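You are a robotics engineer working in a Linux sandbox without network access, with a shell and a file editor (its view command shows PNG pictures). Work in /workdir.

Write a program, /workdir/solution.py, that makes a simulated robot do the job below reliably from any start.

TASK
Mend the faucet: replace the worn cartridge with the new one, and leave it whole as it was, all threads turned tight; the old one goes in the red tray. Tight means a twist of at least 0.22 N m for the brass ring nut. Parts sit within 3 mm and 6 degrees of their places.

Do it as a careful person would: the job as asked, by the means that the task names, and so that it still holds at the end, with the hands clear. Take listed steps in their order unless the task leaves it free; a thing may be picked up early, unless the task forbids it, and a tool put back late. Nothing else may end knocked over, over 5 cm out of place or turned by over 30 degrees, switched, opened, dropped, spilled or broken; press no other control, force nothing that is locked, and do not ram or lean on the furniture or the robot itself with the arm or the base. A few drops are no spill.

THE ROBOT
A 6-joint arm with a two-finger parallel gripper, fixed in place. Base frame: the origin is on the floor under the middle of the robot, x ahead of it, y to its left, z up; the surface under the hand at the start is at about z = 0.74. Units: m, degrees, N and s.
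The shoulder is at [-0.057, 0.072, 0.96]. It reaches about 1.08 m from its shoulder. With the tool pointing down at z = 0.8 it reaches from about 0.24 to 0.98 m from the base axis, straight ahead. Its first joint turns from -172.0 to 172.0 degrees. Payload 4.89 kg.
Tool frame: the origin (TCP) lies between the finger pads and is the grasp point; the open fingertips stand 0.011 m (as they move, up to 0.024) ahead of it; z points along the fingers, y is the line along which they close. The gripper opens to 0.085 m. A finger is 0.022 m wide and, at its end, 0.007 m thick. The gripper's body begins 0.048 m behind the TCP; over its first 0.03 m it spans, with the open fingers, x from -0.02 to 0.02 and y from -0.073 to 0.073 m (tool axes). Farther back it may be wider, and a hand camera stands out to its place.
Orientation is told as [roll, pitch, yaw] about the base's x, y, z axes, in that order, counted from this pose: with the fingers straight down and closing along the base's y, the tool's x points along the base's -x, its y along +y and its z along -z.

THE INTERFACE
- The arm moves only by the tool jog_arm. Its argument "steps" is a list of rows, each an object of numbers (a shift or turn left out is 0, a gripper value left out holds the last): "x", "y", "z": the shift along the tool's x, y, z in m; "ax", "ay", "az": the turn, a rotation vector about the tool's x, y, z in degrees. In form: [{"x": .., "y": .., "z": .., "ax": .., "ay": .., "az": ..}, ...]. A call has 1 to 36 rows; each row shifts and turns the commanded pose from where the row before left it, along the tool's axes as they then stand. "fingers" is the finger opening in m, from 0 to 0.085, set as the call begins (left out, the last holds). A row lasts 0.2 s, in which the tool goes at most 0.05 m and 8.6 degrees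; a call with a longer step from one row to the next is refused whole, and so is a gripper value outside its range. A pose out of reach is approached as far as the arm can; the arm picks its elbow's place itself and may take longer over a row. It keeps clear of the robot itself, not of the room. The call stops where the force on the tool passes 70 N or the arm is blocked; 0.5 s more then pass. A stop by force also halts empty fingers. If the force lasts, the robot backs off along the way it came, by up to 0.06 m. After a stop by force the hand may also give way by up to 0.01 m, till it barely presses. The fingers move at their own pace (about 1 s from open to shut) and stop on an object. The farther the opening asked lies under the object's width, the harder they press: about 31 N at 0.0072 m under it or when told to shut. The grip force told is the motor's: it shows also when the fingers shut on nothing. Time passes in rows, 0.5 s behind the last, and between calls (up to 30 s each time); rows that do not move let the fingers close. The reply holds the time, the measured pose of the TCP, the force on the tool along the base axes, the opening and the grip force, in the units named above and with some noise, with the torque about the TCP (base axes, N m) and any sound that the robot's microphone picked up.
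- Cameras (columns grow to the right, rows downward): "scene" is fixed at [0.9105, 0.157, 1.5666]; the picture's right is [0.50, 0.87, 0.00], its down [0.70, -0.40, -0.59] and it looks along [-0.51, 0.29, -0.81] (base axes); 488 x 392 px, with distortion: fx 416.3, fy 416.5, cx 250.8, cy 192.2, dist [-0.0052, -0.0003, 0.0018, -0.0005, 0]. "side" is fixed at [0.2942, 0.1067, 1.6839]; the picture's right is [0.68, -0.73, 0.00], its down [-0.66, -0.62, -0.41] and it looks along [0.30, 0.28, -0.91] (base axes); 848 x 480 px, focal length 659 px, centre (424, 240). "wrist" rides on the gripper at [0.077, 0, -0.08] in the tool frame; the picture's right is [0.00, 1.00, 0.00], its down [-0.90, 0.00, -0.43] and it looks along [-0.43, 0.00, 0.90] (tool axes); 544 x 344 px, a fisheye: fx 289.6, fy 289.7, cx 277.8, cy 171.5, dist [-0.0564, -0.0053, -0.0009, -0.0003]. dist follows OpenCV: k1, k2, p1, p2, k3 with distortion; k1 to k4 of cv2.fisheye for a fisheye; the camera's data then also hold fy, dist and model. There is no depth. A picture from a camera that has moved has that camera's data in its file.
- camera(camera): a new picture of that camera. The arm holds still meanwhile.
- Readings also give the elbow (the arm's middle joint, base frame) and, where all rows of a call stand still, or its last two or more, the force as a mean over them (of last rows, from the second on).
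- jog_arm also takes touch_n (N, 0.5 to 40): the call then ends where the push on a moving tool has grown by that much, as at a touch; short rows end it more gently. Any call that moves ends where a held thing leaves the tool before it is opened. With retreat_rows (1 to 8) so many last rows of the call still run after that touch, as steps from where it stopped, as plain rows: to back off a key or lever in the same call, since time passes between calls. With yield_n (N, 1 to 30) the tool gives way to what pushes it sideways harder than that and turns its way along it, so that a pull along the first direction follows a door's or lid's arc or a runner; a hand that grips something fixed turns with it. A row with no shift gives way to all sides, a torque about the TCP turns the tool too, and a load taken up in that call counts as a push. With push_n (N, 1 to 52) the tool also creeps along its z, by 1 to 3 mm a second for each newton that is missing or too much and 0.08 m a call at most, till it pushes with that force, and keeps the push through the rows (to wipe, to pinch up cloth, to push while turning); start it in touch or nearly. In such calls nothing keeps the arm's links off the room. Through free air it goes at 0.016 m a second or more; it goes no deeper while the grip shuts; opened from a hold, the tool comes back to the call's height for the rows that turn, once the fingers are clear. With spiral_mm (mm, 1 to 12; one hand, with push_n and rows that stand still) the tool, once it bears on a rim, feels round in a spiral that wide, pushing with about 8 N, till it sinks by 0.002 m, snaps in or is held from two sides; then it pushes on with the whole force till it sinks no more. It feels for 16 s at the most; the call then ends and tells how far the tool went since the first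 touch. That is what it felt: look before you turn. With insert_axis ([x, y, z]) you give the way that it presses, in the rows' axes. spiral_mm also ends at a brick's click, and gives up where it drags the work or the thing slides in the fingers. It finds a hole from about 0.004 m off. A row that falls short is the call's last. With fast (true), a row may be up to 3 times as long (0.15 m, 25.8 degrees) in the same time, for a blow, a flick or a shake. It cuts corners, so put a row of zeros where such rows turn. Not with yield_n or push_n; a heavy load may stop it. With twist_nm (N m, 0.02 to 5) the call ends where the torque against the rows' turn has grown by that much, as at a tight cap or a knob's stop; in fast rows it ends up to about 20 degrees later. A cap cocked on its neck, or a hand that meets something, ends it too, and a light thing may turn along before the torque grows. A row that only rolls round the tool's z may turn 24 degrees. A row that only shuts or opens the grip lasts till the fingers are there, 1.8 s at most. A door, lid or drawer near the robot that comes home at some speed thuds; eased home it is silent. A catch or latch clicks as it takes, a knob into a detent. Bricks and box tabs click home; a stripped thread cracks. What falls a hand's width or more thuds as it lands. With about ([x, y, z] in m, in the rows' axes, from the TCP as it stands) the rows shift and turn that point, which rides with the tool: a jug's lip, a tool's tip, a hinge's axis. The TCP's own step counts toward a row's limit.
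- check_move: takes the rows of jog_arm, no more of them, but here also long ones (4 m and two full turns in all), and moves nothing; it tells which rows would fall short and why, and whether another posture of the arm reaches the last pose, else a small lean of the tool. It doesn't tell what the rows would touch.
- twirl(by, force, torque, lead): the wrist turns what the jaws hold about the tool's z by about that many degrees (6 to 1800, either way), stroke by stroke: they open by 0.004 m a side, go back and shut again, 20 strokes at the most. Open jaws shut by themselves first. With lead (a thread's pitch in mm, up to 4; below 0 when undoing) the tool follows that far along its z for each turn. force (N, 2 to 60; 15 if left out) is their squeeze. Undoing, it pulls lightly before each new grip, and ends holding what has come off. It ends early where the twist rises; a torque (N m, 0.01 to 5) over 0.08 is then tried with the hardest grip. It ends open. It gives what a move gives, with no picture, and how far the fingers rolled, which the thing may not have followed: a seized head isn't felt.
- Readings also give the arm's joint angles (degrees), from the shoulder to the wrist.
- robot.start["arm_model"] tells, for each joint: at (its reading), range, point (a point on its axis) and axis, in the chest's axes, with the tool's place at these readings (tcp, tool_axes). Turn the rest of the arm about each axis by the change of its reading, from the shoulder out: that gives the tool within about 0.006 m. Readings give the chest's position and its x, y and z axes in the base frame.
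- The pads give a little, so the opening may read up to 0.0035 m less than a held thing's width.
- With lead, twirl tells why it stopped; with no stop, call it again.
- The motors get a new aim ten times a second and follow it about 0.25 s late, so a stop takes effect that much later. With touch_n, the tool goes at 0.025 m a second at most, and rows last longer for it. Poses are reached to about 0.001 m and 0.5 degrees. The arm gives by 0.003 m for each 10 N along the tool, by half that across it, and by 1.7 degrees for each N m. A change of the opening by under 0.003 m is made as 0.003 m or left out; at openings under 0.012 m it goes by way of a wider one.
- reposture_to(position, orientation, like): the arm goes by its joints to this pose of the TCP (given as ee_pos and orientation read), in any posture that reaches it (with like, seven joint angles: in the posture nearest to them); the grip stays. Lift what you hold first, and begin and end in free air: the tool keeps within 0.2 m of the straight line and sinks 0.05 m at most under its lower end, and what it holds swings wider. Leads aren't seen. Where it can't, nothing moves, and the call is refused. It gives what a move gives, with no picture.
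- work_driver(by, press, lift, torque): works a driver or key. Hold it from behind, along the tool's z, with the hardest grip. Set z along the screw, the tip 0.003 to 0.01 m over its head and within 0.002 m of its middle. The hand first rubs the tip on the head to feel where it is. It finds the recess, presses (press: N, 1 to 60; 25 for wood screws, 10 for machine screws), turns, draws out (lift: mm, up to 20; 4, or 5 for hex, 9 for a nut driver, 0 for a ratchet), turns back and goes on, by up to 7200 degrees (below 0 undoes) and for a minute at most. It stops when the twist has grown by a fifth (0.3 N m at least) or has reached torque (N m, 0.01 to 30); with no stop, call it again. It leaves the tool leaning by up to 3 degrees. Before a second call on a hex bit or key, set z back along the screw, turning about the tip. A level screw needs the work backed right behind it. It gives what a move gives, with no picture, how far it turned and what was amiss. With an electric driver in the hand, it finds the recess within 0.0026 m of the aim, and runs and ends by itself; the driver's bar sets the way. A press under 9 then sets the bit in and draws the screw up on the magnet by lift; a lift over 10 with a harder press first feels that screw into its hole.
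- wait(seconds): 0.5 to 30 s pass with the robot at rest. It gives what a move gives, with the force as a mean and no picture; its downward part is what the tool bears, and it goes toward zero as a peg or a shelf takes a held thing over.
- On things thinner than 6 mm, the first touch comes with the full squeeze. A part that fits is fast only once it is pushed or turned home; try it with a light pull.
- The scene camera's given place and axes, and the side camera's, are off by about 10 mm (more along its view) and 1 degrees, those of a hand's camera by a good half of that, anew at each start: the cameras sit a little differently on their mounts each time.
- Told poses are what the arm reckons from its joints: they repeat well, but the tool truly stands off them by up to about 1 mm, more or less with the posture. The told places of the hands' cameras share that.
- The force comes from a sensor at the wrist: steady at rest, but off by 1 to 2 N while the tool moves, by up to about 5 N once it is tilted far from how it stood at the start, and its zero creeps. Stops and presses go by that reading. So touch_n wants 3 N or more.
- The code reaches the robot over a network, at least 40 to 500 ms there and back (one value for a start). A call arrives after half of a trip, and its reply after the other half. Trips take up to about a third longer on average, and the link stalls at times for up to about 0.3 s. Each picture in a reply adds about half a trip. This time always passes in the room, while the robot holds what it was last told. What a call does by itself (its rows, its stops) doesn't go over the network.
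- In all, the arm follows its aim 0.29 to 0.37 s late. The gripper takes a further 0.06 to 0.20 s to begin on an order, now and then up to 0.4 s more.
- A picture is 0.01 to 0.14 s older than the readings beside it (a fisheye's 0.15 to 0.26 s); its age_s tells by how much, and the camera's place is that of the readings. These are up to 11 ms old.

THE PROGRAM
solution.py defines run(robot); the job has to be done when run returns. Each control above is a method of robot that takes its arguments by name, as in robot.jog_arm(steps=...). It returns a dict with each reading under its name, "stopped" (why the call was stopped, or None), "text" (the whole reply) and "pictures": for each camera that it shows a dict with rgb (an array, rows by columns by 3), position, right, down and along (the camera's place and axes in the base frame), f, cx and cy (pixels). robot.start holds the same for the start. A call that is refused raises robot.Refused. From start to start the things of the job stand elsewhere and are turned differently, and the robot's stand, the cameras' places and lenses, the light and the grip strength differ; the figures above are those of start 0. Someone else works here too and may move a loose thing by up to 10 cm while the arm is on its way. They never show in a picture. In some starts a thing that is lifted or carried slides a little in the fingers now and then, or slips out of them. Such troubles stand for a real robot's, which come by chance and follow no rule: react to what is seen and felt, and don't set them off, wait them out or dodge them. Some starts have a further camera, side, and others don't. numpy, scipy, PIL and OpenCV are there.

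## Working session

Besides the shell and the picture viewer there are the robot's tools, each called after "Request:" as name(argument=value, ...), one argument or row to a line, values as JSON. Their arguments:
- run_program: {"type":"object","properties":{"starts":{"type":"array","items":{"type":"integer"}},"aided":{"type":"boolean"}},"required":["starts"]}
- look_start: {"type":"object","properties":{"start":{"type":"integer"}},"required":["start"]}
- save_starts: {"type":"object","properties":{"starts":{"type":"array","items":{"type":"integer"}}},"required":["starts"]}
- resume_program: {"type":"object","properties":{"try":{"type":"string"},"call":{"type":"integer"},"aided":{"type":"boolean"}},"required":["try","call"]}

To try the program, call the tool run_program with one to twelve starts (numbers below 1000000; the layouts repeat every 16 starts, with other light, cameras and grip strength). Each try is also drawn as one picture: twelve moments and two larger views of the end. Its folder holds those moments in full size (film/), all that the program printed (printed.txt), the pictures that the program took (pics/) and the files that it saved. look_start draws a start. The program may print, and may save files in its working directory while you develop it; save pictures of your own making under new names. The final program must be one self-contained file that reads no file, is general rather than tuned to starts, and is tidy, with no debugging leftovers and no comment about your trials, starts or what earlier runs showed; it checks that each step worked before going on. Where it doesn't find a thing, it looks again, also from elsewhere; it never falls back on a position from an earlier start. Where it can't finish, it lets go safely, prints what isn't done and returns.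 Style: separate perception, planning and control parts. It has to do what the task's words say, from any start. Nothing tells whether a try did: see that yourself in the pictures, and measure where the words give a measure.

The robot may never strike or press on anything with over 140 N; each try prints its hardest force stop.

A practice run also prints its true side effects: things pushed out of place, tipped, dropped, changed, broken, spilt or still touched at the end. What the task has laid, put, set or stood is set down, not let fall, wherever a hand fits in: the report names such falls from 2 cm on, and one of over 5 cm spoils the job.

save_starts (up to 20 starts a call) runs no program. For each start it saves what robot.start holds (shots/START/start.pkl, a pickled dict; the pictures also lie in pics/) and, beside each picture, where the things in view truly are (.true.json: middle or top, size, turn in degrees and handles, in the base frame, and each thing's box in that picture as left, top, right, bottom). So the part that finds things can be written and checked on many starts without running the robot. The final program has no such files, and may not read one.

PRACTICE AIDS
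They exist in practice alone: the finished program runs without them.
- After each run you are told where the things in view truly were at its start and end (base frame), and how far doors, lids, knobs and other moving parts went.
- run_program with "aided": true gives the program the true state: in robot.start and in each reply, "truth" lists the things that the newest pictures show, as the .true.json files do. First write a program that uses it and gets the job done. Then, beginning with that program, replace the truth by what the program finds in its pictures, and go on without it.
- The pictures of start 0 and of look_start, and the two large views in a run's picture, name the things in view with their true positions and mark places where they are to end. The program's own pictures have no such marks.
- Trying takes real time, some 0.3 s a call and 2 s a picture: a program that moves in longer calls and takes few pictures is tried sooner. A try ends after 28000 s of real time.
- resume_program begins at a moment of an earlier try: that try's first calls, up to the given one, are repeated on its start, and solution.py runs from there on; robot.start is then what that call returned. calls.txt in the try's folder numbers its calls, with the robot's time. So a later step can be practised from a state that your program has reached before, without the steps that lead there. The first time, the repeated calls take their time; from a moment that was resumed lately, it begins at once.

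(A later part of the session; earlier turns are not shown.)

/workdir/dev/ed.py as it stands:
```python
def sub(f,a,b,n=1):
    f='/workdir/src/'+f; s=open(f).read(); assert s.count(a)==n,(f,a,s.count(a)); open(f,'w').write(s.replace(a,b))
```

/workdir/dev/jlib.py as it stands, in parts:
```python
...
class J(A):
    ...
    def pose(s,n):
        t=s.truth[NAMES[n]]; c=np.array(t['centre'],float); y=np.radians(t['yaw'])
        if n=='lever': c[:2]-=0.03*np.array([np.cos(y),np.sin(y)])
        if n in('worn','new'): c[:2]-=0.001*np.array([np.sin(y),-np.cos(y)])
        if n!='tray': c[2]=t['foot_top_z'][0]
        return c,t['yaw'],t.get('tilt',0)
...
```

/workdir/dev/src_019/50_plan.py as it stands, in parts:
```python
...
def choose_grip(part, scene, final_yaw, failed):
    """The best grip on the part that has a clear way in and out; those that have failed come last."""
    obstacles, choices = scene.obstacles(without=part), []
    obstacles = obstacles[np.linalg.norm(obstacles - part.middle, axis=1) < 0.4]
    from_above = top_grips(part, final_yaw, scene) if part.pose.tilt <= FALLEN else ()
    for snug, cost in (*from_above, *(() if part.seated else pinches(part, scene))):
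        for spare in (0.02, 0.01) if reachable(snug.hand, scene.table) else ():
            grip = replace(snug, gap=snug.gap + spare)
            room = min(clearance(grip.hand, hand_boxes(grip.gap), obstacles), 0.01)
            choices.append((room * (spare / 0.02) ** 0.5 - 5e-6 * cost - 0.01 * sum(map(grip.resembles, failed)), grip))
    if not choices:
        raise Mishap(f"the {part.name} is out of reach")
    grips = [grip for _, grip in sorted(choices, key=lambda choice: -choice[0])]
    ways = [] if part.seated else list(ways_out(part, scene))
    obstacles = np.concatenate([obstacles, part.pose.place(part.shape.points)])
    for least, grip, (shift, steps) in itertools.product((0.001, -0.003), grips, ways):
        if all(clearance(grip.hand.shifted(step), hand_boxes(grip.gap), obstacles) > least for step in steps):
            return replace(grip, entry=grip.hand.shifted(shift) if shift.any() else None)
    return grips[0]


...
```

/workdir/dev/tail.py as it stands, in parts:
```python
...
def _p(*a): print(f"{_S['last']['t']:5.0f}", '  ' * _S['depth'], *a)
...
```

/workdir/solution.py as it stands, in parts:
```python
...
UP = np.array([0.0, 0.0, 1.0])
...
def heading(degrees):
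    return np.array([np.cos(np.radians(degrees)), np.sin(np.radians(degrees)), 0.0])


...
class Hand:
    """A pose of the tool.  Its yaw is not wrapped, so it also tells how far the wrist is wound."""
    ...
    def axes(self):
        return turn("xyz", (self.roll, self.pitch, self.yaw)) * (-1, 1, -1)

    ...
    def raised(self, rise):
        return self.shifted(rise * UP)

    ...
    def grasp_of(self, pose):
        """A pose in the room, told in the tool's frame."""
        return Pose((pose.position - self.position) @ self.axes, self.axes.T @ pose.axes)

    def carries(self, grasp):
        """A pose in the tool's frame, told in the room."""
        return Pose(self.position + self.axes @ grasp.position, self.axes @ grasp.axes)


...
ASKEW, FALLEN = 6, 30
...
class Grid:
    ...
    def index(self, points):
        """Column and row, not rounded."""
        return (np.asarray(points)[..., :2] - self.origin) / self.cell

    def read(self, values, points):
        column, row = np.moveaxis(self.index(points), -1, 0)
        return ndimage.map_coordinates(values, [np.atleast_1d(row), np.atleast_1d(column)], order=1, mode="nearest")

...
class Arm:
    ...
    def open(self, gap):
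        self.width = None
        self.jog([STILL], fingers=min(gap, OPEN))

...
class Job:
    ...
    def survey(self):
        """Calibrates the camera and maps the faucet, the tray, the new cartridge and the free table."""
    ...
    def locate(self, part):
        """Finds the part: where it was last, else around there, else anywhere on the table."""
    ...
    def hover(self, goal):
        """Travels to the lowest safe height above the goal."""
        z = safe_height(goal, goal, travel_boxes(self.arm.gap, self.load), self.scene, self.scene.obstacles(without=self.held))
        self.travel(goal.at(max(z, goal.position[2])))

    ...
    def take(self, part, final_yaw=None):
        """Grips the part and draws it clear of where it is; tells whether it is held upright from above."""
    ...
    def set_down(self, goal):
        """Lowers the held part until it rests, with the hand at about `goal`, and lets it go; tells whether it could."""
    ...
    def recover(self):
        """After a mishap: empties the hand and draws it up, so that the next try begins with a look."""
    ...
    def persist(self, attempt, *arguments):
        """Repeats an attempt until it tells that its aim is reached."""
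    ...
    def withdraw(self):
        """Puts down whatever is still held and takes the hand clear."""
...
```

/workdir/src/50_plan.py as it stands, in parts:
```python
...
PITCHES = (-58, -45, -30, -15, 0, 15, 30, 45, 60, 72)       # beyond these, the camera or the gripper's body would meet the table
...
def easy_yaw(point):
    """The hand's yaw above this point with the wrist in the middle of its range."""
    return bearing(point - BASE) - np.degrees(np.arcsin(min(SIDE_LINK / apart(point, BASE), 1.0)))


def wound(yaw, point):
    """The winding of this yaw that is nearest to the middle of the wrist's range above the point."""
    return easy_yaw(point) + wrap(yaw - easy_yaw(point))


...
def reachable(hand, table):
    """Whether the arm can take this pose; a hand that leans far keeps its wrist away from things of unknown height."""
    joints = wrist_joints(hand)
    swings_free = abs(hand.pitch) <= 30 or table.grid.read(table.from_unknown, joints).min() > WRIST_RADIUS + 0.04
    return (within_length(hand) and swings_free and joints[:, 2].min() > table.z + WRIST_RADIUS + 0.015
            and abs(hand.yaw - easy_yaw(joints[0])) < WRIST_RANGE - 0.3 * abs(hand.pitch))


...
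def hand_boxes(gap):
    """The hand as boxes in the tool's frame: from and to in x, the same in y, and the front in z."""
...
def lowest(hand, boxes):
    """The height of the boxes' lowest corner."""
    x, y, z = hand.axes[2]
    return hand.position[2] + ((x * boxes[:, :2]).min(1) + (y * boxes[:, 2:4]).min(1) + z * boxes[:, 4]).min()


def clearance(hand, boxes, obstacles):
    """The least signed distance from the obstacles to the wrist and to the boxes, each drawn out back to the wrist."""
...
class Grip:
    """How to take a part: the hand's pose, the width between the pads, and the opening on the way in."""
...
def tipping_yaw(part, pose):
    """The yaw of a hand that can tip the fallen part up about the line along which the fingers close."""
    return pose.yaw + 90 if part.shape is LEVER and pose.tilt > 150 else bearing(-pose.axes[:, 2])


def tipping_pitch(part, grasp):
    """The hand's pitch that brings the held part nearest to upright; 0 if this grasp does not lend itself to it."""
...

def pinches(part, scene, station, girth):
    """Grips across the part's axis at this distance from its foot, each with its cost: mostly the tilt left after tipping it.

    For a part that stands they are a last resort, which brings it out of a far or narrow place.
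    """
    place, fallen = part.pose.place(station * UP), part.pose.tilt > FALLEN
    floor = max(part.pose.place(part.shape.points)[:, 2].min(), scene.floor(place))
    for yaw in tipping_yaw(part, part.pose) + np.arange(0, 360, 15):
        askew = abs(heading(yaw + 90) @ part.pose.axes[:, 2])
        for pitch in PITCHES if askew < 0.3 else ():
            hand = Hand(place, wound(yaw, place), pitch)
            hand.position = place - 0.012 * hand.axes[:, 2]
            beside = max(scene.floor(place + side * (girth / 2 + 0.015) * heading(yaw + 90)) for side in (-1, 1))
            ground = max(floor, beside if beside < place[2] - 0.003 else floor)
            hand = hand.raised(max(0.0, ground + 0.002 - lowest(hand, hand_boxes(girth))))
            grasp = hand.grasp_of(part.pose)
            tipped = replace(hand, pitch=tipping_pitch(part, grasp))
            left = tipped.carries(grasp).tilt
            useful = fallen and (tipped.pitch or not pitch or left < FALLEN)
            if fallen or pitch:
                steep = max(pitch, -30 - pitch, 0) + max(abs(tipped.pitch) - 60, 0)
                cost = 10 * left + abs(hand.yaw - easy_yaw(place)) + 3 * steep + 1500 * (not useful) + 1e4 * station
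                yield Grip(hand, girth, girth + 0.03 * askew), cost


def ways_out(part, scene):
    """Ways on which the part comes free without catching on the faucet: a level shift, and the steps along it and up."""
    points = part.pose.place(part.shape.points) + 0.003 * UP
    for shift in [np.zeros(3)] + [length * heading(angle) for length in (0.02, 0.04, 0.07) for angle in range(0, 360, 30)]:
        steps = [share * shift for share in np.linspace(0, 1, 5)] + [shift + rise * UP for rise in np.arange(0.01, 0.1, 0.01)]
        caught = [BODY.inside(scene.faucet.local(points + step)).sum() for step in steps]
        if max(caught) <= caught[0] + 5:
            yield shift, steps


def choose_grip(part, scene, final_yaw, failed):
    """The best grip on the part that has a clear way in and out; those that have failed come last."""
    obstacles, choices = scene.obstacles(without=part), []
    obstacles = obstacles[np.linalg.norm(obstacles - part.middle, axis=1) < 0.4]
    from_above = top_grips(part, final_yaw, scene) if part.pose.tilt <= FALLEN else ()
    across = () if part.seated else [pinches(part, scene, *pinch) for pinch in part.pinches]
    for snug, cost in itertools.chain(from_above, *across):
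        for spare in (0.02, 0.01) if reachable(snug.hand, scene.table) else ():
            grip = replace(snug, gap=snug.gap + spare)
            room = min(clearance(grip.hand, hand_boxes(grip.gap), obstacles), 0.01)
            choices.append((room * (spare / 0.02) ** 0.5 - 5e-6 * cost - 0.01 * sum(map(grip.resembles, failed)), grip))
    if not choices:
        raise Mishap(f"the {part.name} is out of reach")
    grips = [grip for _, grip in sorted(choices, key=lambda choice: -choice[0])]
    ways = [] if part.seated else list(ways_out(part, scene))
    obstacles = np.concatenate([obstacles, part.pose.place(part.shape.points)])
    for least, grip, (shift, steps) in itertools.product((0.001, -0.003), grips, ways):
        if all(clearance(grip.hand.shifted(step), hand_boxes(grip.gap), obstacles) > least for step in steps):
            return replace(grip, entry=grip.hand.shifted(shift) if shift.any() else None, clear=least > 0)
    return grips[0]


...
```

```bash
cd /workdir; python - <<'EOF'
import sys; sys.path.insert(0,'dev')
from ed import sub
P='50_plan.py'
s=open('src/50_plan.py').read()
i=s.index('def pinches('); j=s.index('def ways_out(')
s=s[:i]+'''def pinch_cost(part, hand, girth):
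    """Mostly the tilt that is left after tipping the part with this grip; steep hands and a release from high up count too."""
    grasp = hand.grasp_of(part.pose)
    tipped = replace(hand, pitch=tipping_pitch(part, grasp))
    left = tipped.carries(grasp)
    useful = part.pose.tilt > FALLEN and (tipped.pitch or not hand.pitch or left.tilt < FALLEN)
    steep = max(hand.pitch, -30 - hand.pitch, 0) + max(tipped.pitch - 60, -30 - tipped.pitch, 0)
    fall = max(left.place(part.shape.points)[:, 2].min() - lowest(tipped, hand_boxes(girth)) - 0.012, 0)
    return 10 * left.tilt + abs(hand.yaw - easy_yaw(hand.position)) + 3 * steep + 4e4 * fall + 1500 * (not useful)


def pinches(part, scene):
    """Grips across the part's axis, each with its cost.

    For a part that stands they are a last resort, which brings it out of a far or narrow place.
    """
    for rank, (station, girth) in enumerate(part.pinches):
        place = part.pose.place(station * UP)
        floor = max(part.pose.place(part.shape.points)[:, 2].min(), scene.floor(place))
        for yaw, pitch in itertools.product(tipping_yaw(part, part.pose) + np.arange(0, 360, 15), PITCHES):
            askew = abs(heading(yaw + 90) @ part.pose.axes[:, 2])
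            if askew < 0.3 and (pitch or part.pose.tilt > FALLEN):
                hand = Hand(place, wound(yaw, place), pitch)
                hand.position = place - 0.012 * hand.axes[:, 2]
                beside = max(scene.floor(place + side * (girth / 2 + 0.015) * heading(yaw + 90)) for side in (-1, 1))
                ground = max(floor, beside if beside < place[2] - 0.003 else floor)
                hand = hand.raised(max(0.0, ground + 0.002 - lowest(hand, hand_boxes(girth))))
                yield Grip(hand, girth, girth + 0.03 * askew), pinch_cost(part, hand, girth) + 900 * rank


'''+s[j:]
open('src/50_plan.py','w').write(s)
sub(P,'''    across = () if part.seated else [pinches(part, scene, *pinch) for pinch in part.pinches]
    for snug, cost in itertools.chain(from_above, *across):
''','''    for snug, cost in (*from_above, *(() if part.seated else pinches(part, scene))):
''')
EOF
cat > dev/topple.py <<'EOF'


# ======== development only: topples parts on purpose, to exercise the righting
_rng = np.random.default_rng(int(time.time()) % 100000)
def _topple(job, part):
    arm, sc = job.arm, job.scene
    for k in range(3):
        try:
            job.take(part); break
        except Mishap: job.recover()
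    obstacles = sc.obstacles(without=part); boxes = hand_boxes(arm.gap + 0.02)
    while True:
        spot = sc.faucet.position + np.append(_rng.normal((-0.08, -0.02), 0.07), 0)
        g = Hand(spot, easy_yaw(spot) + _rng.uniform(-120, 120), 70); pts = g.carries(job.grasp).place(part.shape.points)
        g = g.raised(sc.table.z - min(pts[:, 2].min(), lowest(g, boxes))); pts = g.carries(job.grasp).place(part.shape.points)
        if reachable(g, sc.table) and clearance(g, boxes, obstacles) > 0.012 and cKDTree(obstacles[:, :2]).query(pts[:, :2])[0].min() > 0.015 and sc.table.grid.read(sc.table.room, pts).min() > 0.06: break
    try: job.hover(g); job.set_down(g)
    except Mishap: job.recover()
    _p('TOPPLE', part.name, g.position)
def _run(robot):
    job = Job(robot); lost = []
    job.survey()
    for k in range(2):
        try:
            _topple(job, job.lever); job.locate(job.lever); _topple(job, job.dome); job.locate(job.dome)
            if k == 0: job.persist(job.find_axis)
            job.persist(job.put_on, job.dome); job.persist(job.put_on, job.lever)
        except (Trouble, Mishap, robot.Refused) as trouble:
            print('LOST', trouble); lost.append(str(trouble)); break
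    job.withdraw()
    print('\n' * 3, ' ' * 3000, 'LOST', lost)
EOF
cat src/*.py dev/tail.py dev/topple.py > solution.py; python -c "import solution"
```

```text
(no output)
```

Request:
run_program(
  starts=[0,3,6,9],
  aided=true,
)

```text
start 0: the program ran to its end; ended at 1740 s after 497 calls; force stops 1, the hardest at 70 N; side effects: none; picture: runs/024_start0/film.png
truly, at the start (base frame, m): new cartridge middle [0.36, 0.393, 0.779], turned 92.0 degrees; chrome dome cover middle [0.487, 0.48, 0.841], turned 0.0 degrees; chrome lever middle [0.517, 0.48, 0.879], turned 0.0 degrees; red tray top [0.681, 0.383, 0.744], turned 8.0 degrees; green tube plug middle [0.142, 0.497, 0.748], turned 0.0 degrees; green tube middle [0.102, 0.385, 0.744]; green tube plug middle [0.062, 0.497, 0.748], turned 0.0 degrees; red tube plug middle [0.009, 0.497, 0.748], turned 0.0 degrees; red tube middle [-0.031, 0.385, 0.744]; red tube plug middle [-0.071, 0.497, 0.748], turned 0.0 degrees
truly, at the end (base frame, m): new cartridge middle [0.36, 0.393, 0.779], turned 92.0 degrees; chrome dome cover middle [0.525, 0.33, 0.756], turned 81.0 degrees; brass ring nut middle [0.487, 0.48, 0.836], turned 0.0 degrees; chrome lever middle [0.402, 0.353, 0.758], turned -85.0 degrees; worn cartridge middle [0.487, 0.479, 0.838], turned 0.0 degrees; red tray top [0.681, 0.383, 0.744], turned 8.0 degrees; faucet leaflet middle [0.505, 0.692, 0.873], turned 8.0 degrees; red tray middle [0.681, 0.383, 0.754], turned 8.0 degrees
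                                                                                                                                                                                                                                                                                                                                                                                                                                                                                                                                                                                                                                                                                                                                                                                                                                                                                                                                                                                                                                                                                                                                                                                                                                                                                                                                                                                                                                                                                                                                                                                                                                                                                                                                                                                                                                                                                                                                                                                                                                                                                                                                                                                                                                                                                       .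 mishaps ['1458 the dome is stuck', '1494 the dome is stuck', '1525 the dome is stuck', '1561 the dome is stuck', '1595 the fingers did not close on the part', '1626 the dome is stuck', '1659 the dome is stuck', '1692 the fingers did not close on the part', '1730 a part slipped out of the fingers']

start 3: the program ran to its end; ended at 795 s after 324 calls; force stops 0; side effects: none; picture: runs/024_start3/film.png
truly, at the start (base frame, m): new cartridge middle [0.532, 0.412, 0.779], turned 95.0 degrees; chrome dome cover middle [0.587, 0.53, 0.841], turned 0.0 degrees; chrome lever middle [0.617, 0.53, 0.879], turned 0.0 degrees; red tray top [0.764, 0.452, 0.744], turned -6.0 degrees; red tube middle [0.069, 0.435, 0.744]; green tube middle [0.202, 0.435, 0.744]; red tube plug middle [0.109, 0.547, 0.748], turned 0.0 degrees; green tube plug middle [0.162, 0.547, 0.748], turned 0.0 degrees; red tube plug middle [0.029, 0.547, 0.748], turned 0.0 degrees; green tube plug middle [0.242, 0.547, 0.748], turned 0.0 degrees
truly, at the end (base frame, m): new cartridge middle [0.532, 0.412, 0.779], turned 95.0 degrees; chrome dome cover middle [0.587, 0.53, 0.841], turned 38.0 degrees; chrome lever middle [0.617, 0.53, 0.88], turned -1.0 degrees; red tray top [0.764, 0.452, 0.744], turned -6.0 degrees; faucet leaflet middle [0.551, 0.762, 0.873], turned -15.0 degrees; red tray middle [0.764, 0.452, 0.754], turned -6.0 degrees
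                                                                                                                                                                                                                                                                                                                                                                                                                                                                                                                                                                                                                                                                                                                                                                                                                                                                                                                                                                                                                                                                                                                                                                                                                                                                                                                                                                                                                                                                                                                                                                                                                                                                                                                                                                                                                                                                                                                                                                                                                                                                                                                                                                                                                                                                                                                                                                                                                                                                                                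                                                                                       . mishaps []

start 6: the program ran to its end; ended at 740 s after 316 calls; force stops 0; side effects: none; picture: runs/024_start6/film.png
truly, at the start (base frame, m): new cartridge middle [0.422, 0.505, 0.779], turned 133.0 degrees; chrome dome cover middle [0.537, 0.53, 0.841], turned 0.0 degrees; chrome lever middle [0.567, 0.53, 0.879], turned 0.0 degrees; red tray top [0.718, 0.389, 0.744], turned -26.0 degrees; red tray middle [0.718, 0.389, 0.754], turned -26.0 degrees
truly, at the end (base frame, m): new cartridge middle [0.422, 0.505, 0.779], turned 133.0 degrees; chrome dome cover middle [0.537, 0.531, 0.841], turned 143.0 degrees; chrome lever middle [0.567, 0.53, 0.88], turned 1.0 degrees; red tray top [0.718, 0.389, 0.744], turned -26.0 degrees; faucet leaflet middle [0.519, 0.741, 0.873], turned 7.0 degrees; red tray middle [0.718, 0.389, 0.754], turned -26.0 degrees
                                                                                                                                                                                                                                                                                                                                                                                                                                                                                                                                                                                                                                                                                                                                                                                                                                                                                                                                                                                                                                                                                                                                                                                                                                                                                                                                                                                                                                                    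                                                                                                                                                                                                                                                                                                                                                                                                                                                                                                                                                                                                                                                                                                                                                                                                                                                                                                                                                                                                                                                                                                                                   . mishaps []

start 9: the program ran to its end; ended at 1193 s after 397 calls; force stops 0; side effects: none; picture: runs/024_start9/film.png
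truly, at the start (base frame, m): new cartridge middle [0.471, 0.52, 0.779], turned -98.0 degrees; chrome dome cover middle [0.637, 0.53, 0.841], turned 0.0 degrees; chrome lever middle [0.667, 0.53, 0.879], turned 0.0 degrees; red tray top [0.831, 0.491, 0.744], turned -10.0 degrees
truly, at the end (base frame, m): new cartridge middle [0.471, 0.52, 0.779], turned -98.0 degrees; chrome dome cover middle [0.637, 0.53, 0.841], turned 91.0 degrees; chrome lever middle [0.667, 0.531, 0.88], turned 1.0 degrees; red tray top [0.831, 0.491, 0.744], turned -10.0 degrees; faucet leaflet middle [0.609, 0.729, 0.873], turned -3.0 degrees; red tray middle [0.831, 0.491, 0.754], turned -10.0 degrees
                                                                                                                                                                                                                                                                                                                                                                                                                                                                                                                                                                                                                                                                                                                                                                                                                                                                                                                                                                                                                                                                                                                                                                                                                                                                                                                                                                                                                                                                                                                                                                                                                                                                                                                                                                  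                                                                                                                                                                                                                                                                                                                                                                                                                                                                                                                                                                                                                                                                                                                                                                          . mishaps ['915 the fingers did not close on the part']
```

```bash
cd /workdir && ls && wc -l src/*.py && cat dev/v.sh mk.sh
```

```text
dev
mk.sh
pics
runs
shots
solution.py
src
start0
tmp
   59 src/00_head.py
  239 src/10_parts.py
  258 src/20_camera.py
   87 src/30_fit.py
  277 src/40_find.py
  253 src/50_plan.py
  125 src/60_arm.py
  397 src/70_job.py
 1695 total
#!/bin/bash
# compact view of a run's prints
sed -E -e 's/; the commanded pose now lies[^z]* z / z /' -e 's/the force on the tool changed by as much as was asked/touch/' -e 's/ +/ /g' -e 's/Hand\(|Pose\(/(/g' -e 's/ p 0\)/)/g' -e 's/ tilt 0\.[0-9]//g' -e 's/ truetilt 0//' -e 's/=> None//' -e 's/2 views //g' /workdir/runs/$1/printed.txt | grep -v -E "\* jog_arm stopped in row [0-9]+: touch" | cut -c1-${2:-190}
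#!/bin/bash
cd /workdir
if [ "$1" = final ]; then cat src/*.py > solution.py; elif [ "$1" = drop ]; then cat src/*.py dev/tail.py dev/drop.py > solution.py; else cat src/*.py dev/tail.py > solution.py; fi
python -c "import ast;ast.parse(open('solution.py').read())" && python -c "import solution" && wc -l solution.py
```

```bash
cd /workdir && cat src/00_head.py src/10_parts.py src/20_camera.py
```

```text
"""Replaces the cartridge of a single-lever faucet.

Perception calibrates the hand camera on the table's grain and finds every part by
fitting its outline to the pictures.  Planning chooses resting places, grips and routes.
Control moves the arm and feels each part home.  Job runs the steps and checks each one.
Units are m, degrees and N, in the robot's base frame unless said otherwise.
"""
import copy
import itertools
from dataclasses import dataclass, field, replace
from functools import cached_property

import cv2
import numpy as np
from scipy import ndimage
from scipy.optimize import least_squares
from scipy.spatial import cKDTree
from scipy.spatial.transform import Rotation

UP = np.array([0.0, 0.0, 1.0])
TABLE_GUESS = 0.74


class Trouble(Exception):
    """A step could not be done."""


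class Mishap(Exception):
    """A part slipped or was not where it was seen; the step can be begun again."""


def turn(axis, degrees):
    return Rotation.from_euler(axis, degrees, degrees=True).as_matrix()


def heading(degrees):
    return np.array([np.cos(np.radians(degrees)), np.sin(np.radians(degrees)), 0.0])


def bearing(vector):
    return np.degrees(np.arctan2(vector[1], vector[0]))


def wrap(degrees, period=360.0):
    return (degrees + period / 2) % period - period / 2


def at_height(point, z):
    return np.array([point[0], point[1], z], float)


def unit(vectors):
    return vectors / np.maximum(np.linalg.norm(vectors, axis=-1, keepdims=True), 1e-12)


def apart(a, b):
    """Distance between two points as seen from above."""
    return float(np.hypot(a[0] - b[0], a[1] - b[1]))


# ---------------------------------------------------------------- the parts and the hand

OPEN = 0.085


def fingertip(gap):
    """How far the fingertips stand ahead of the TCP at this opening."""
    return np.sqrt(0.0572 ** 2 - (gap / 2 - 0.005) ** 2) - 0.0325


@dataclass
class Pose:
    """Where a shape stands, and the share of its outline that the pictures bear out."""
    position: np.ndarray
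    axes: np.ndarray = field(default_factory=lambda: np.eye(3))
    score: float = 0.0

    @property
    def yaw(self):
        return bearing(self.axes[:, 0])

    @property
    def tilt(self):
        return np.degrees(np.arccos(np.clip(self.axes[2, 2], -1, 1)))

    def place(self, points):
        return self.position + np.asarray(points) @ self.axes.T

    def local(self, points):
        return (np.asarray(points) - self.position) @ self.axes

    def moved(self, step, pivot):
        """After a shift step[:3] and a turn step[3:] (radians) about the pivot."""
        spin = Rotation.from_rotvec(step[3:]).as_matrix()
        return Pose(pivot + spin @ (self.position - pivot) + step[:3], spin @ self.axes)


@dataclass
class Hand:
    """A pose of the tool.  Its yaw is not wrapped, so it also tells how far the wrist is wound."""
    position: np.ndarray
    yaw: float
    pitch: float = 0.0
    roll: float = 0.0

    @property
    def axes(self):
        return turn("xyz", (self.roll, self.pitch, self.yaw)) * (-1, 1, -1)

    def shifted(self, shift):
        return replace(self, position=self.position + shift)

    def raised(self, rise):
        return self.shifted(rise * UP)

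    def at(self, z):
        return replace(self, position=at_height(self.position, z))

    def towards(self, other, share):
        return Hand(*(a + share * (b - a) for a, b in zip(vars(self).values(), vars(other).values())))

    def grasp_of(self, pose):
        """A pose in the room, told in the tool's frame."""
        return Pose((pose.position - self.position) @ self.axes, self.axes.T @ pose.axes)

    def carries(self, grasp):
        """A pose in the tool's frame, told in the room."""
        return Pose(self.position + self.axes @ grasp.position, self.axes @ grasp.axes)


class Lathe:
    """A solid of revolution about z; its (radius, z) profile in mm runs anticlockwise."""

    def __init__(self, profile, spacing=2.5):
        self.profile = np.array(profile, float)
        self.spacing = spacing
        self.section = np.zeros((4 * int(self.profile[:, 1].max()) + 12, 4 * int(self.profile[:, 0].max()) + 12), np.uint8)
        cv2.fillPoly(self.section, [np.round(4 * self.profile + (0, 4)).astype(np.int32)], 1)

    def inside(self, points):
        row = np.clip(np.round(4000 * points[..., 2]).astype(int) + 4, 0, self.section.shape[0] - 1)
        column = np.minimum(np.round(4000 * np.hypot(points[..., 0], points[..., 1])).astype(int), self.section.shape[1] - 1)
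        return self.section[row, column] > 0

    def edges(self):
        """Rows of: point, tangent, and the normals of the two faces that meet there."""
        sides = np.roll(self.profile, -1, 0) - self.profile
        normals = unit(sides[:, ::-1] * (1, -1))
        rows = []

        def spun(flat, angles):
            return np.stack(np.broadcast_arrays(flat[0] * np.cos(angles), flat[0] * np.sin(angles), flat[1]), -1)

        for corner, side, before, normal in zip(self.profile, sides, np.roll(normals, 1, 0), normals):
            angles = np.linspace(0, 2 * np.pi, int(2 * np.pi * corner[0] / self.spacing), endpoint=False)
            rows.append([spun(corner / 1000, angles), spun((1, 0), angles + np.pi / 2),
                         spun(before, angles), spun(normal, angles)])
            angles, count = np.arange(48) * np.pi / 24, int(round(np.linalg.norm(side) / self.spacing))
            for share in (np.arange(count) + 0.5) / max(count, 1) if abs(normal[0]) > 0.1 and corner[0] else ():
                rows.append([spun((corner + share * side) / 1000, angles), spun(unit(side), angles),
                             spun(normal, angles - np.pi / 48), spun(normal, angles + np.pi / 48)])
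        return np.concatenate([np.stack(row, 1) for row in rows])


class Block:
    """A box of this size in mm about the origin."""

    def __init__(self, size, spacing=2.5):
        self.half, self.spacing = np.array(size) / 2000, spacing / 1000

    def inside(self, points):
        return (np.abs(points) < self.half).all(-1)

    def edges(self):
        rows = []
        for along in range(3):
            tangent, u, v = np.roll(np.eye(3), -along, 0)
            count = max(1, int(2 * self.half[along] / self.spacing))
            for share in (np.arange(count) + 0.5) * 2 / count - 1:
                for first, second in ((u, v), (u, -v), (-u, v), (-u, -v)):
                    rows.append([(share * tangent + first + second) * self.half, tangent, first, second])
        return np.array(rows)


class Placed:
    """A solid with its origin at this place in mm, turned by `pitch` about y."""

    def __init__(self, solid, origin, pitch=0.0):
        self.solid, self.origin, self.axes = solid, np.array(origin) / 1000, turn("y", pitch)

    def inside(self, points):
        return self.solid.inside((points - self.origin) @ self.axes)

    def edges(self):
        rows = self.solid.edges() @ self.axes.T
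        rows[:, 0] += self.origin
        return rows


class Shape:
    """A union of solids, in a frame at the middle of the part's foot."""

    def __init__(self, *solids):
        self.solids = solids
        self.points, self.tangents, first, second = np.concatenate([s.edges() for s in solids]).transpose(1, 0, 2)
        self.faces = np.stack([first, second])
        self.crease = (first * second).sum(-1) < np.cos(np.radians(35))
        self.low, self.high = self.points.min(0), self.points.max(0)
        self.middle = np.array([0.0, 0.0, self.high[2] / 2])

    def inside(self, points):
        return np.any([solid.inside(points) for solid in self.solids], 0)

    def outline(self, eye):
        """Points and tangents of the creases and the silhouette that an eye at this place sees."""
        sight = unit(eye - self.points)
        front = (self.faces * sight).sum(-1) > 0
        drawn = np.flatnonzero((front[0] != front[1]) | (self.crease & front[0]))
        start = self.points[drawn] + 0.0007 * unit(self.faces[:, drawn].sum(0))
        path = start[:, None] + sight[drawn, None] * (np.arange(1, 19)[:, None] ** 1.35 * 0.0012)
        drawn = drawn[~self.inside(path).any(1)]
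        return self.points[drawn], self.tangents[drawn]


def rod(radius, length):
    return Lathe([(0, 0), (radius, 0), (radius, length), (0, length)], spacing=4)


HANDLE = Block((63, 16, 4))
LUG = Placed(Block((6, 3, 10), spacing=1.2), (0, -18.5, 34))
BOARD = (Placed(Block((170, 100, 16.4), spacing=5), (26, 0, 8.2)),
         *[Placed(Block((24, 22, 2), spacing=4), (26, y, 1)) for y in (-61, 61)])
SPOUT = (Placed(rod(10.5, 105), (18, 0, 47), 76.5), Placed(rod(9, 38), (120, 0, 71), 133))
TRUNK = Lathe([(0, 16), (30, 16), (30, 20), (26, 20), (26, 86), (20, 86), (20, 97), (0, 97)], spacing=4)

LEVER = Shape(Lathe([(0, 0), (19.5, 0), (20, 21), (17, 26.3), (0, 26.3)]), Placed(HANDLE, (48, 0, 26), -11))
DOME = Shape(Lathe([(24.5, 0), (26.7, 0), (26.7, 17), (25, 24), (22, 28), (16, 31), (13, 31), (13, 29), (24.5, 19)]))
NUT = Shape(Lathe([(20.5, 0), (23.1, 0), (23.1, 16), (12.7, 16), (12.7, 13.7), (20.5, 13.7)]))
CARTRIDGE = Shape(Lathe([(0, 0), (17.2, 0), (17.2, 41.5), (12, 41.5), (12, 53), (0, 53)]),
                  Placed(Block((9, 9, 24.4)), (0, 0, 65.2)), LUG)
TRAY = Shape(*[Placed(Block((3, 84, 28), spacing=4), (x, 0, 14)) for x in (-53.5, 53.5)],
             *[Placed(Block((94, 3, 28), spacing=4), (0, y, 14)) for y in (-48.5, 48.5)])
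BODY = Shape(*BOARD, *SPOUT, TRUNK)
WHOLE = Shape(*BOARD, *SPOUT, Placed(HANDLE, (48, 0, 147), -11),
              Lathe([(0, 16), (30, 16), (30, 20), (26, 20), (26.5, 103), (25, 110), (19.5, 116), (20, 142), (17, 147.3),
                     (0, 147.3)], spacing=4))

BOARD_TOP, TRAY_FLOOR = 0.016, 0.004
ASKEW, FALLEN = 6, 30
LEVER_RESTS = (0, 0), (89, 9), (-89, 9), (120, 3), (-120, 3), (148, -1), (-148, -1), (180, -4.6)


@dataclass(eq=False)
class Part:
    """A loose part of the faucet, and what is known of where it is."""
    name: str
    shape: Shape
    seat: float        # its foot above the table when it is put into the faucet
    rim: float         # how far above its seat it first meets the faucet
    slack: float       # stopping less than this above its seat, it is past every rim
    hold: float        # the TCP above its foot when it is gripped standing
    width: float       # between the pads then
    grips: tuple       # the yaws of the hand on it then, best first
    pinches: tuple     # where it can be gripped across its axis, best first: distance from its foot, and its girth there
    rests: tuple       # how it can rest on a table, standing first: roll, pitch, and the yaws worth telling apart
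    leans: tuple = ()  # the same for resting against something
    colour: str = "other"
    pose: Pose = None
    seated: bool = True
    astray: bool = False        # it has slipped, and has not been seen clearly since

    @property
    def round(self):
        return self.shape in (DOME, NUT)

    @property
    def middle(self):
        return self.pose.place(self.shape.middle)


def faucet_parts():
    """The lever, dome, nut, worn cartridge and new cartridge."""
    anyhow = range(0, 360, 12)

    def propped(tilt):
        return (0, tilt, anyhow), (0, 180 - tilt, anyhow)

    lever = Part("lever", LEVER, seat=0.121, rim=0.014, slack=0.009, hold=0.026, width=0.040, pinches=((0.002, 0.039),),
                 grips=(0, 180, 20, -20, 160, 200, 40, -40, 140, 220),
                 rests=tuple((roll, pitch, anyhow) for roll, pitch in LEVER_RESTS))
    dome = Part("dome", DOME, seat=0.086, rim=0.018, slack=0.009, hold=0.026, width=0.053, pinches=((0.012, 0.053),),
                grips=tuple(anyhow), rests=((0, 0, [0]), (180, 0, [0]), (0, 97, anyhow)), leans=propped(25))
    nut = Part("nut", NUT, seat=0.092, rim=0.008, slack=0.0035, hold=0.024, width=0.046, pinches=((0.012, 0.046),),
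               grips=tuple(anyhow), rests=((0, 0, [0]), (180, 0, [0]), (0, 90, anyhow)), leans=propped(25), colour="brass")
    worn = Part("worn cartridge", CARTRIDGE, seat=0.059, rim=0.038, slack=0.007, hold=0.079, width=0.009,
                pinches=((0.022, 0.0344), (0.068, 0.011)), grips=(0, 90, 180, 270),
                rests=((0, 0, [0, 30, 60]), (0, 90, anyhow)), leans=propped(68))
    return lever, dome, nut, worn, replace(worn, name="new cartridge", colour="blue", seated=False)

# ---------------------------------------------------------------- perception: cameras

EDGE_BINS = 12
EDGE_CONTRAST = 0.03


class View:
    """A picture with its camera.  `mount` corrects the camera's told pose."""

    def __init__(self, picture, mount=np.zeros(6)):
        self.picture = picture
        self.rgb = np.asarray(picture["rgb"])
        self.focal = np.array([picture["f"], picture.get("fy", picture["f"])], float)
        self.centre = np.array([picture["cx"], picture["cy"]], float) - 0.5
        self.fisheye = picture.get("model") == "fisheye"
        self.dist = np.asarray(picture.get("dist", np.zeros(5)), float)
        told = np.array([picture["right"], picture["down"], picture["along"]], float).T
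        self.told_axes = Rotation.from_matrix(told).as_matrix()
        self.set_mount(mount)
        self.usable = np.pad(np.ones(np.subtract(self.rgb.shape[:2], 4), bool), 2)
        self.trust = np.ones(self.usable.shape, np.float32)
        self.faucet = None

    def set_mount(self, mount):
        self.position = np.asarray(self.picture["position"], float) + self.told_axes @ mount[:3]
        self.axes = self.told_axes @ Rotation.from_rotvec(mount[3:]).as_matrix()

    def _radius(self, angle):
        return angle * np.polyval(np.append(self.dist[3::-1], 1.0), angle * angle)

    def project(self, points):
        local = (np.asarray(points) - self.position) @ self.axes
        if self.fisheye:
            side = np.maximum(np.hypot(local[..., 0], local[..., 1]), 1e-9)
            angle = np.minimum(np.arctan2(side, local[..., 2]), 1.4)
            flat = local[..., :2] * (self._radius(angle) / side)[..., None]
        else:
            flat = local[..., :2] / np.maximum(local[..., 2:], 1e-3)
            squared = np.minimum((flat ** 2).sum(-1, keepdims=True), 2.0)
            flat = flat * (1 + self.dist[0] * squared + self.dist[1] * squared ** 2)
        return flat * self.focal + self.centre

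    def rays(self, pixels):
        flat = (np.asarray(pixels, float) - self.centre) / self.focal
        if self.fisheye:
            radius = np.maximum(np.linalg.norm(flat, axis=-1, keepdims=True), 1e-9)
            angle = radius
            for _ in range(8):
                angle = angle * radius / self._radius(angle)
            local = np.concatenate([flat / radius * np.sin(angle), np.cos(angle)], -1)
        else:
            local = unit(np.concatenate([flat, np.ones_like(flat[..., :1])], -1))
        return local @ self.axes.T

    def on_plane(self, pixels, z):
        rays = self.rays(pixels)
        return self.position + rays * (z - self.position[2]) / np.minimum(rays[..., 2:], -1e-3)

    def silhouette(self, points):
        """A mask of the pixels that the hull of these points covers."""
        mask = np.zeros(self.usable.shape, np.uint8)
        return cv2.fillConvexPoly(mask, cv2.convexHull(self.project(points).astype(np.int32)), 1) > 0

    def hide(self, points):
        self.usable &= ~ndimage.binary_dilation(self.silhouette(points), iterations=2)

    def hide_hand(self, hand, gap):
        """Marks as unusable the pixels of the fingers and of the lens's dark rim."""
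        rows, columns = np.indices(self.usable.shape)
        self.usable &= np.hypot((columns - self.centre[0]) / self.focal[0], (rows - self.centre[1]) / self.focal[1]) < 0.89
        tip = fingertip(gap) + 0.002
        for side in (-1, 1):
            for inner, outer, back, front, half in ((gap / 2 - 0.001, gap / 2 + 0.010, -0.02, tip, 0.013),
                                                    (gap / 2 - 0.001, gap / 2 + 0.022, -0.04, tip - 0.02, 0.016),
                                                    (0.0, gap / 2 + 0.05, -0.06, tip - 0.04, 0.021)):
                corners = np.array([(x, side * y, z) for x in (-half, half)
                                    for y in np.linspace(inner, outer, 4) for z in (back, front)])
                self.hide(hand.position + corners @ hand.axes.T)

    def sample(self, image, points, border=0.0):
        """The values of a picture-sized array at a 2-d array of points."""
        pixels = self.project(points).astype(np.float32)
        return cv2.remap(image, pixels[..., 0], pixels[..., 1], cv2.INTER_LINEAR,
                         borderMode=cv2.BORDER_CONSTANT, borderValue=border)

    def sees(self, points):
        return self.sample(self.usable.astype(np.uint8) * 255, points) == 255

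    def doubting(self, mask):
        """The same view, in which the edges within the mask count for little."""
        view = copy.copy(self)
        view.__dict__.pop("halved", None)
        view.trust = np.where(mask, 0.3, 1.0).astype(np.float32)
        return view

    @cached_property
    def halved(self):
        """The same view with half as many rows and columns."""
        small = copy.copy(self)
        for cached in ("_slopes", "broad_edges", "colours"):
            small.__dict__.pop(cached, None)
        size = (self.rgb.shape[1] // 2, self.rgb.shape[0] // 2)
        small.rgb = cv2.resize(self.rgb, size, interpolation=cv2.INTER_AREA)
        small.usable = cv2.resize(self.usable.astype(np.float32), size, interpolation=cv2.INTER_AREA) > 0.9
        small.trust = cv2.resize(self.trust, size, interpolation=cv2.INTER_AREA)
        small.focal, small.centre = self.focal / 2, self.centre / 2 - 0.25
        return small

    @cached_property
    def colours(self):
        """Masks of the colours that matter, judged against the table's wood in the same picture."""
        logs = np.log(cv2.GaussianBlur(self.rgb.astype(np.float32), (0, 0), 0.8) + 6)
        redness, yellowness, light = logs[..., 0] - logs[..., 1], logs[..., 1] - logs[..., 2], logs[..., 1]
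        woody = self.usable & (np.abs(redness - 0.25) < 0.22) & (np.abs(yellowness - 0.45) < 0.25) & (light > np.median(light))
        wood = [np.median(channel[woody]) if woody.any() else usual
                for channel, usual in ((redness, 0.22), (yellowness, 0.42), (light, 5.0))]
        redness, yellowness, light = redness - wood[0], yellowness - wood[1], light - wood[2]
        masks = {"red": (redness > 0.4) & (yellowness < 0.1),
                 "blue": (redness < -0.4) & (yellowness < -0.7),
                 "green": (redness < -0.7) & (yellowness > -0.4),
                 "brass": (yellowness > 0.2) & (redness < 0.4),
                 "wood": (np.abs(redness) < 0.11) & (np.abs(yellowness) < 0.2) & (light > -1.1)}
        return {**masks, "other": ~(masks["red"] | masks["green"] | masks["wood"])}

    @cached_property
    def _slopes(self):
        """The structure tensor of the colours, relative to the brightness around."""
        smooth = cv2.GaussianBlur(self.rgb.astype(np.float32), (0, 0), 0.8)
        light = 8 * (cv2.GaussianBlur(smooth.mean(-1), (0, 0), 3.0) + 30)[..., None]
        dx, dy = cv2.Sobel(smooth, -1, 1, 0) / light, cv2.Sobel(smooth, -1, 0, 1) / light
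        return np.dstack([(dx * dx).sum(-1), (dx * dy).sum(-1), (dy * dy).sum(-1)])

    @staticmethod
    def _across(tensor, normals):
        x, y = normals[..., 0], normals[..., 1]
        across = np.maximum(tensor[..., 0] * x * x + 2 * tensor[..., 1] * x * y + tensor[..., 2] * y * y, 0)
        return np.maximum(np.sqrt(across) - 1.5 * np.sqrt(np.maximum(tensor[..., 0] + tensor[..., 2] - across, 0)), 0)

    def edge_across(self, pixels, normals):
        """The strength of edges with these normals at a 2-d array of pixels."""
        pixels = pixels.astype(np.float32)
        return self._across(cv2.remap(self._slopes, pixels[..., 0], pixels[..., 1], cv2.INTER_LINEAR), normals)

    @cached_property
    def broad_edges(self):
        """One map for each direction of how near and how clear such an edge is."""
        maps = []
        for angle in np.arange(EDGE_BINS) * 180 / EDGE_BINS:
            edge = self._across(self._slopes, heading(angle)).astype(np.float32)
            maps.append(cv2.GaussianBlur(cv2.dilate(edge / (edge + EDGE_CONTRAST), np.ones((3, 3))), (0, 0), 1.0))
        return np.array(maps)


class Grid:
    """Square cells on the table: rows run along y, columns along x."""

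    def __init__(self, middle, half_x, half_y, cell):
        self.cell = cell
        self.origin = np.array([middle[0] - half_x, middle[1] - half_y])
        self.shape = (int(2 * half_y / cell) + 1, int(2 * half_x / cell) + 1)

    def point(self, column, row, z):
        x, y = self.origin[0] + self.cell * np.asarray(column), self.origin[1] + self.cell * np.asarray(row)
        return np.stack(np.broadcast_arrays(x, y, z), -1)

    def points(self, z):
        rows, columns = np.indices(self.shape)
        return self.point(columns, rows, z)

    def index(self, points):
        """Column and row, not rounded."""
        return (np.asarray(points)[..., :2] - self.origin) / self.cell

    def read(self, values, points):
        column, row = np.moveaxis(self.index(points), -1, 0)
        return ndimage.map_coordinates(values, [np.atleast_1d(row), np.atleast_1d(column)], order=1, mode="nearest")

    def depth(self, mask):
        """How far each cell lies within the mask."""
        return ndimage.distance_transform_edt(mask) * self.cell


def grain_map(view, grid, z):
    """The table's fine texture from above, without shading, and where it is seen."""
    points = grid.points(z)
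    grey = np.log(view.sample(view.rgb.astype(np.float32), points).mean(-1) + 8)
    seen = view.sees(points) & (np.linalg.norm(points - view.position, axis=-1) < 1.6 * (view.position[2] - z))
    grain = cv2.GaussianBlur(grey, (0, 0), 1.0) - cv2.GaussianBlur(grey, (0, 0), 4.0)
    return np.tanh(grain / 0.03) * seen, ndimage.binary_erosion(seen, iterations=6)


def agreement(views, grid, z):
    """How alike the views show the grain of each cell: near 1 where a surface lies at this height."""
    grain, seen = (np.array(maps, np.float32) for maps in zip(*[grain_map(view, grid, z) for view in views]))
    total, squares = (grain * seen).sum(0), (grain ** 2 * seen).sum(0)
    shared, whole = (cv2.GaussianBlur(values, (0, 0), 6) for values in (total ** 2 - squares, squares * (seen.sum(0) - 1)))
    return shared / np.maximum(whole, 1e-6)


def grain_matches(first, second, grid, z, search):
    """Pairs of table points at which two grain maps look alike, and how sharply."""
    (a, a_seen), (b, b_seen) = first, second
    half, found = 18, []
    both = ndimage.minimum_filter(a_seen & b_seen, 2 * half + 1)
    edge = half + search
    for row in range(edge, grid.shape[0] - edge, half):
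        for column in range(edge, grid.shape[1] - edge, half):
            if not both[row, column]:
                continue
            patch = a[row - half:row + half + 1, column - half:column + half + 1]
            window = b[row - edge:row + edge + 1, column - edge:column + edge + 1]
            score = cv2.matchTemplate(window, patch, cv2.TM_CCOEFF_NORMED)
            _, best, _, (u, v) = cv2.minMaxLoc(score)
            if best < 0.5 or not (0 < u < 2 * search and 0 < v < 2 * search):
                continue
            s = score[v - 1:v + 2, u - 1:u + 2].astype(float)
            cross = (s[0, 2] + s[2, 0] - s[0, 0] - s[2, 2]) / 4
            curve = np.array([[2 * s[1, 1] - s[1, 0] - s[1, 2], cross], [cross, 2 * s[1, 1] - s[0, 1] - s[2, 1]]])
            if np.linalg.eigvalsh(curve)[0] < 0.003:
                continue
            step = np.clip(np.linalg.solve(curve, [(s[1, 2] - s[1, 0]) / 2, (s[2, 1] - s[0, 1]) / 2]), -1, 1)
            found.append((grid.point(column, row, z),
                          grid.point(column + u - search + step[0], row + v - search + step[1], z),
                          np.linalg.cholesky(curve / np.trace(curve)).T))
    return [np.array(part) for part in zip(*found)]


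def calibrate(views, middle):
    """The hand camera's mount and the table's height that make the views of the table agree.

    Also returns the number of table patches that then agree to within half a millimetre.
    """
    grid = Grid(middle, 0.30, 0.22, 0.001)
    prior = np.array([0, 0, 0, 0, 0, 0, TABLE_GUESS])
    spread = np.array([0.006, 0.006, 0.006, 0.012, 0.012, 0.012, 0.005])
    estimate, agreeing = prior, 0
    for search, tolerance in ((28, 0.003), (8, 0.0008), (3, 0.0003)):
        maps = [grain_map(view, grid, estimate[6]) for view in views]
        pairs = []
        for i, j in zip(*np.triu_indices(len(views), 1)):
            found = grain_matches(maps[i], maps[j], grid, estimate[6], search)
            if found:
                pairs.append((views[i], views[j], views[i].project(found[0]), views[j].project(found[1]), found[2]))
        if not pairs:
            break

        def misfit(guess):
            for view in views:
                view.set_mount(guess[:6])
            gaps = [np.einsum("nij,nj->ni", weight, (a.on_plane(in_a, guess[6]) - b.on_plane(in_b, guess[6]))[:, :2])
                    for a, b, in_a, in_b, weight in pairs]
            return np.append(np.concatenate(gaps) / tolerance, (guess - prior) / spread)

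        estimate = least_squares(misfit, estimate, loss="cauchy", x_scale=spread, max_nfev=25).x
        agreeing = int((np.hypot(*misfit(estimate)[:-7].reshape(-1, 2).T) * tolerance < 0.0005).sum())
    return estimate[:6], float(estimate[6]), agreeing
```

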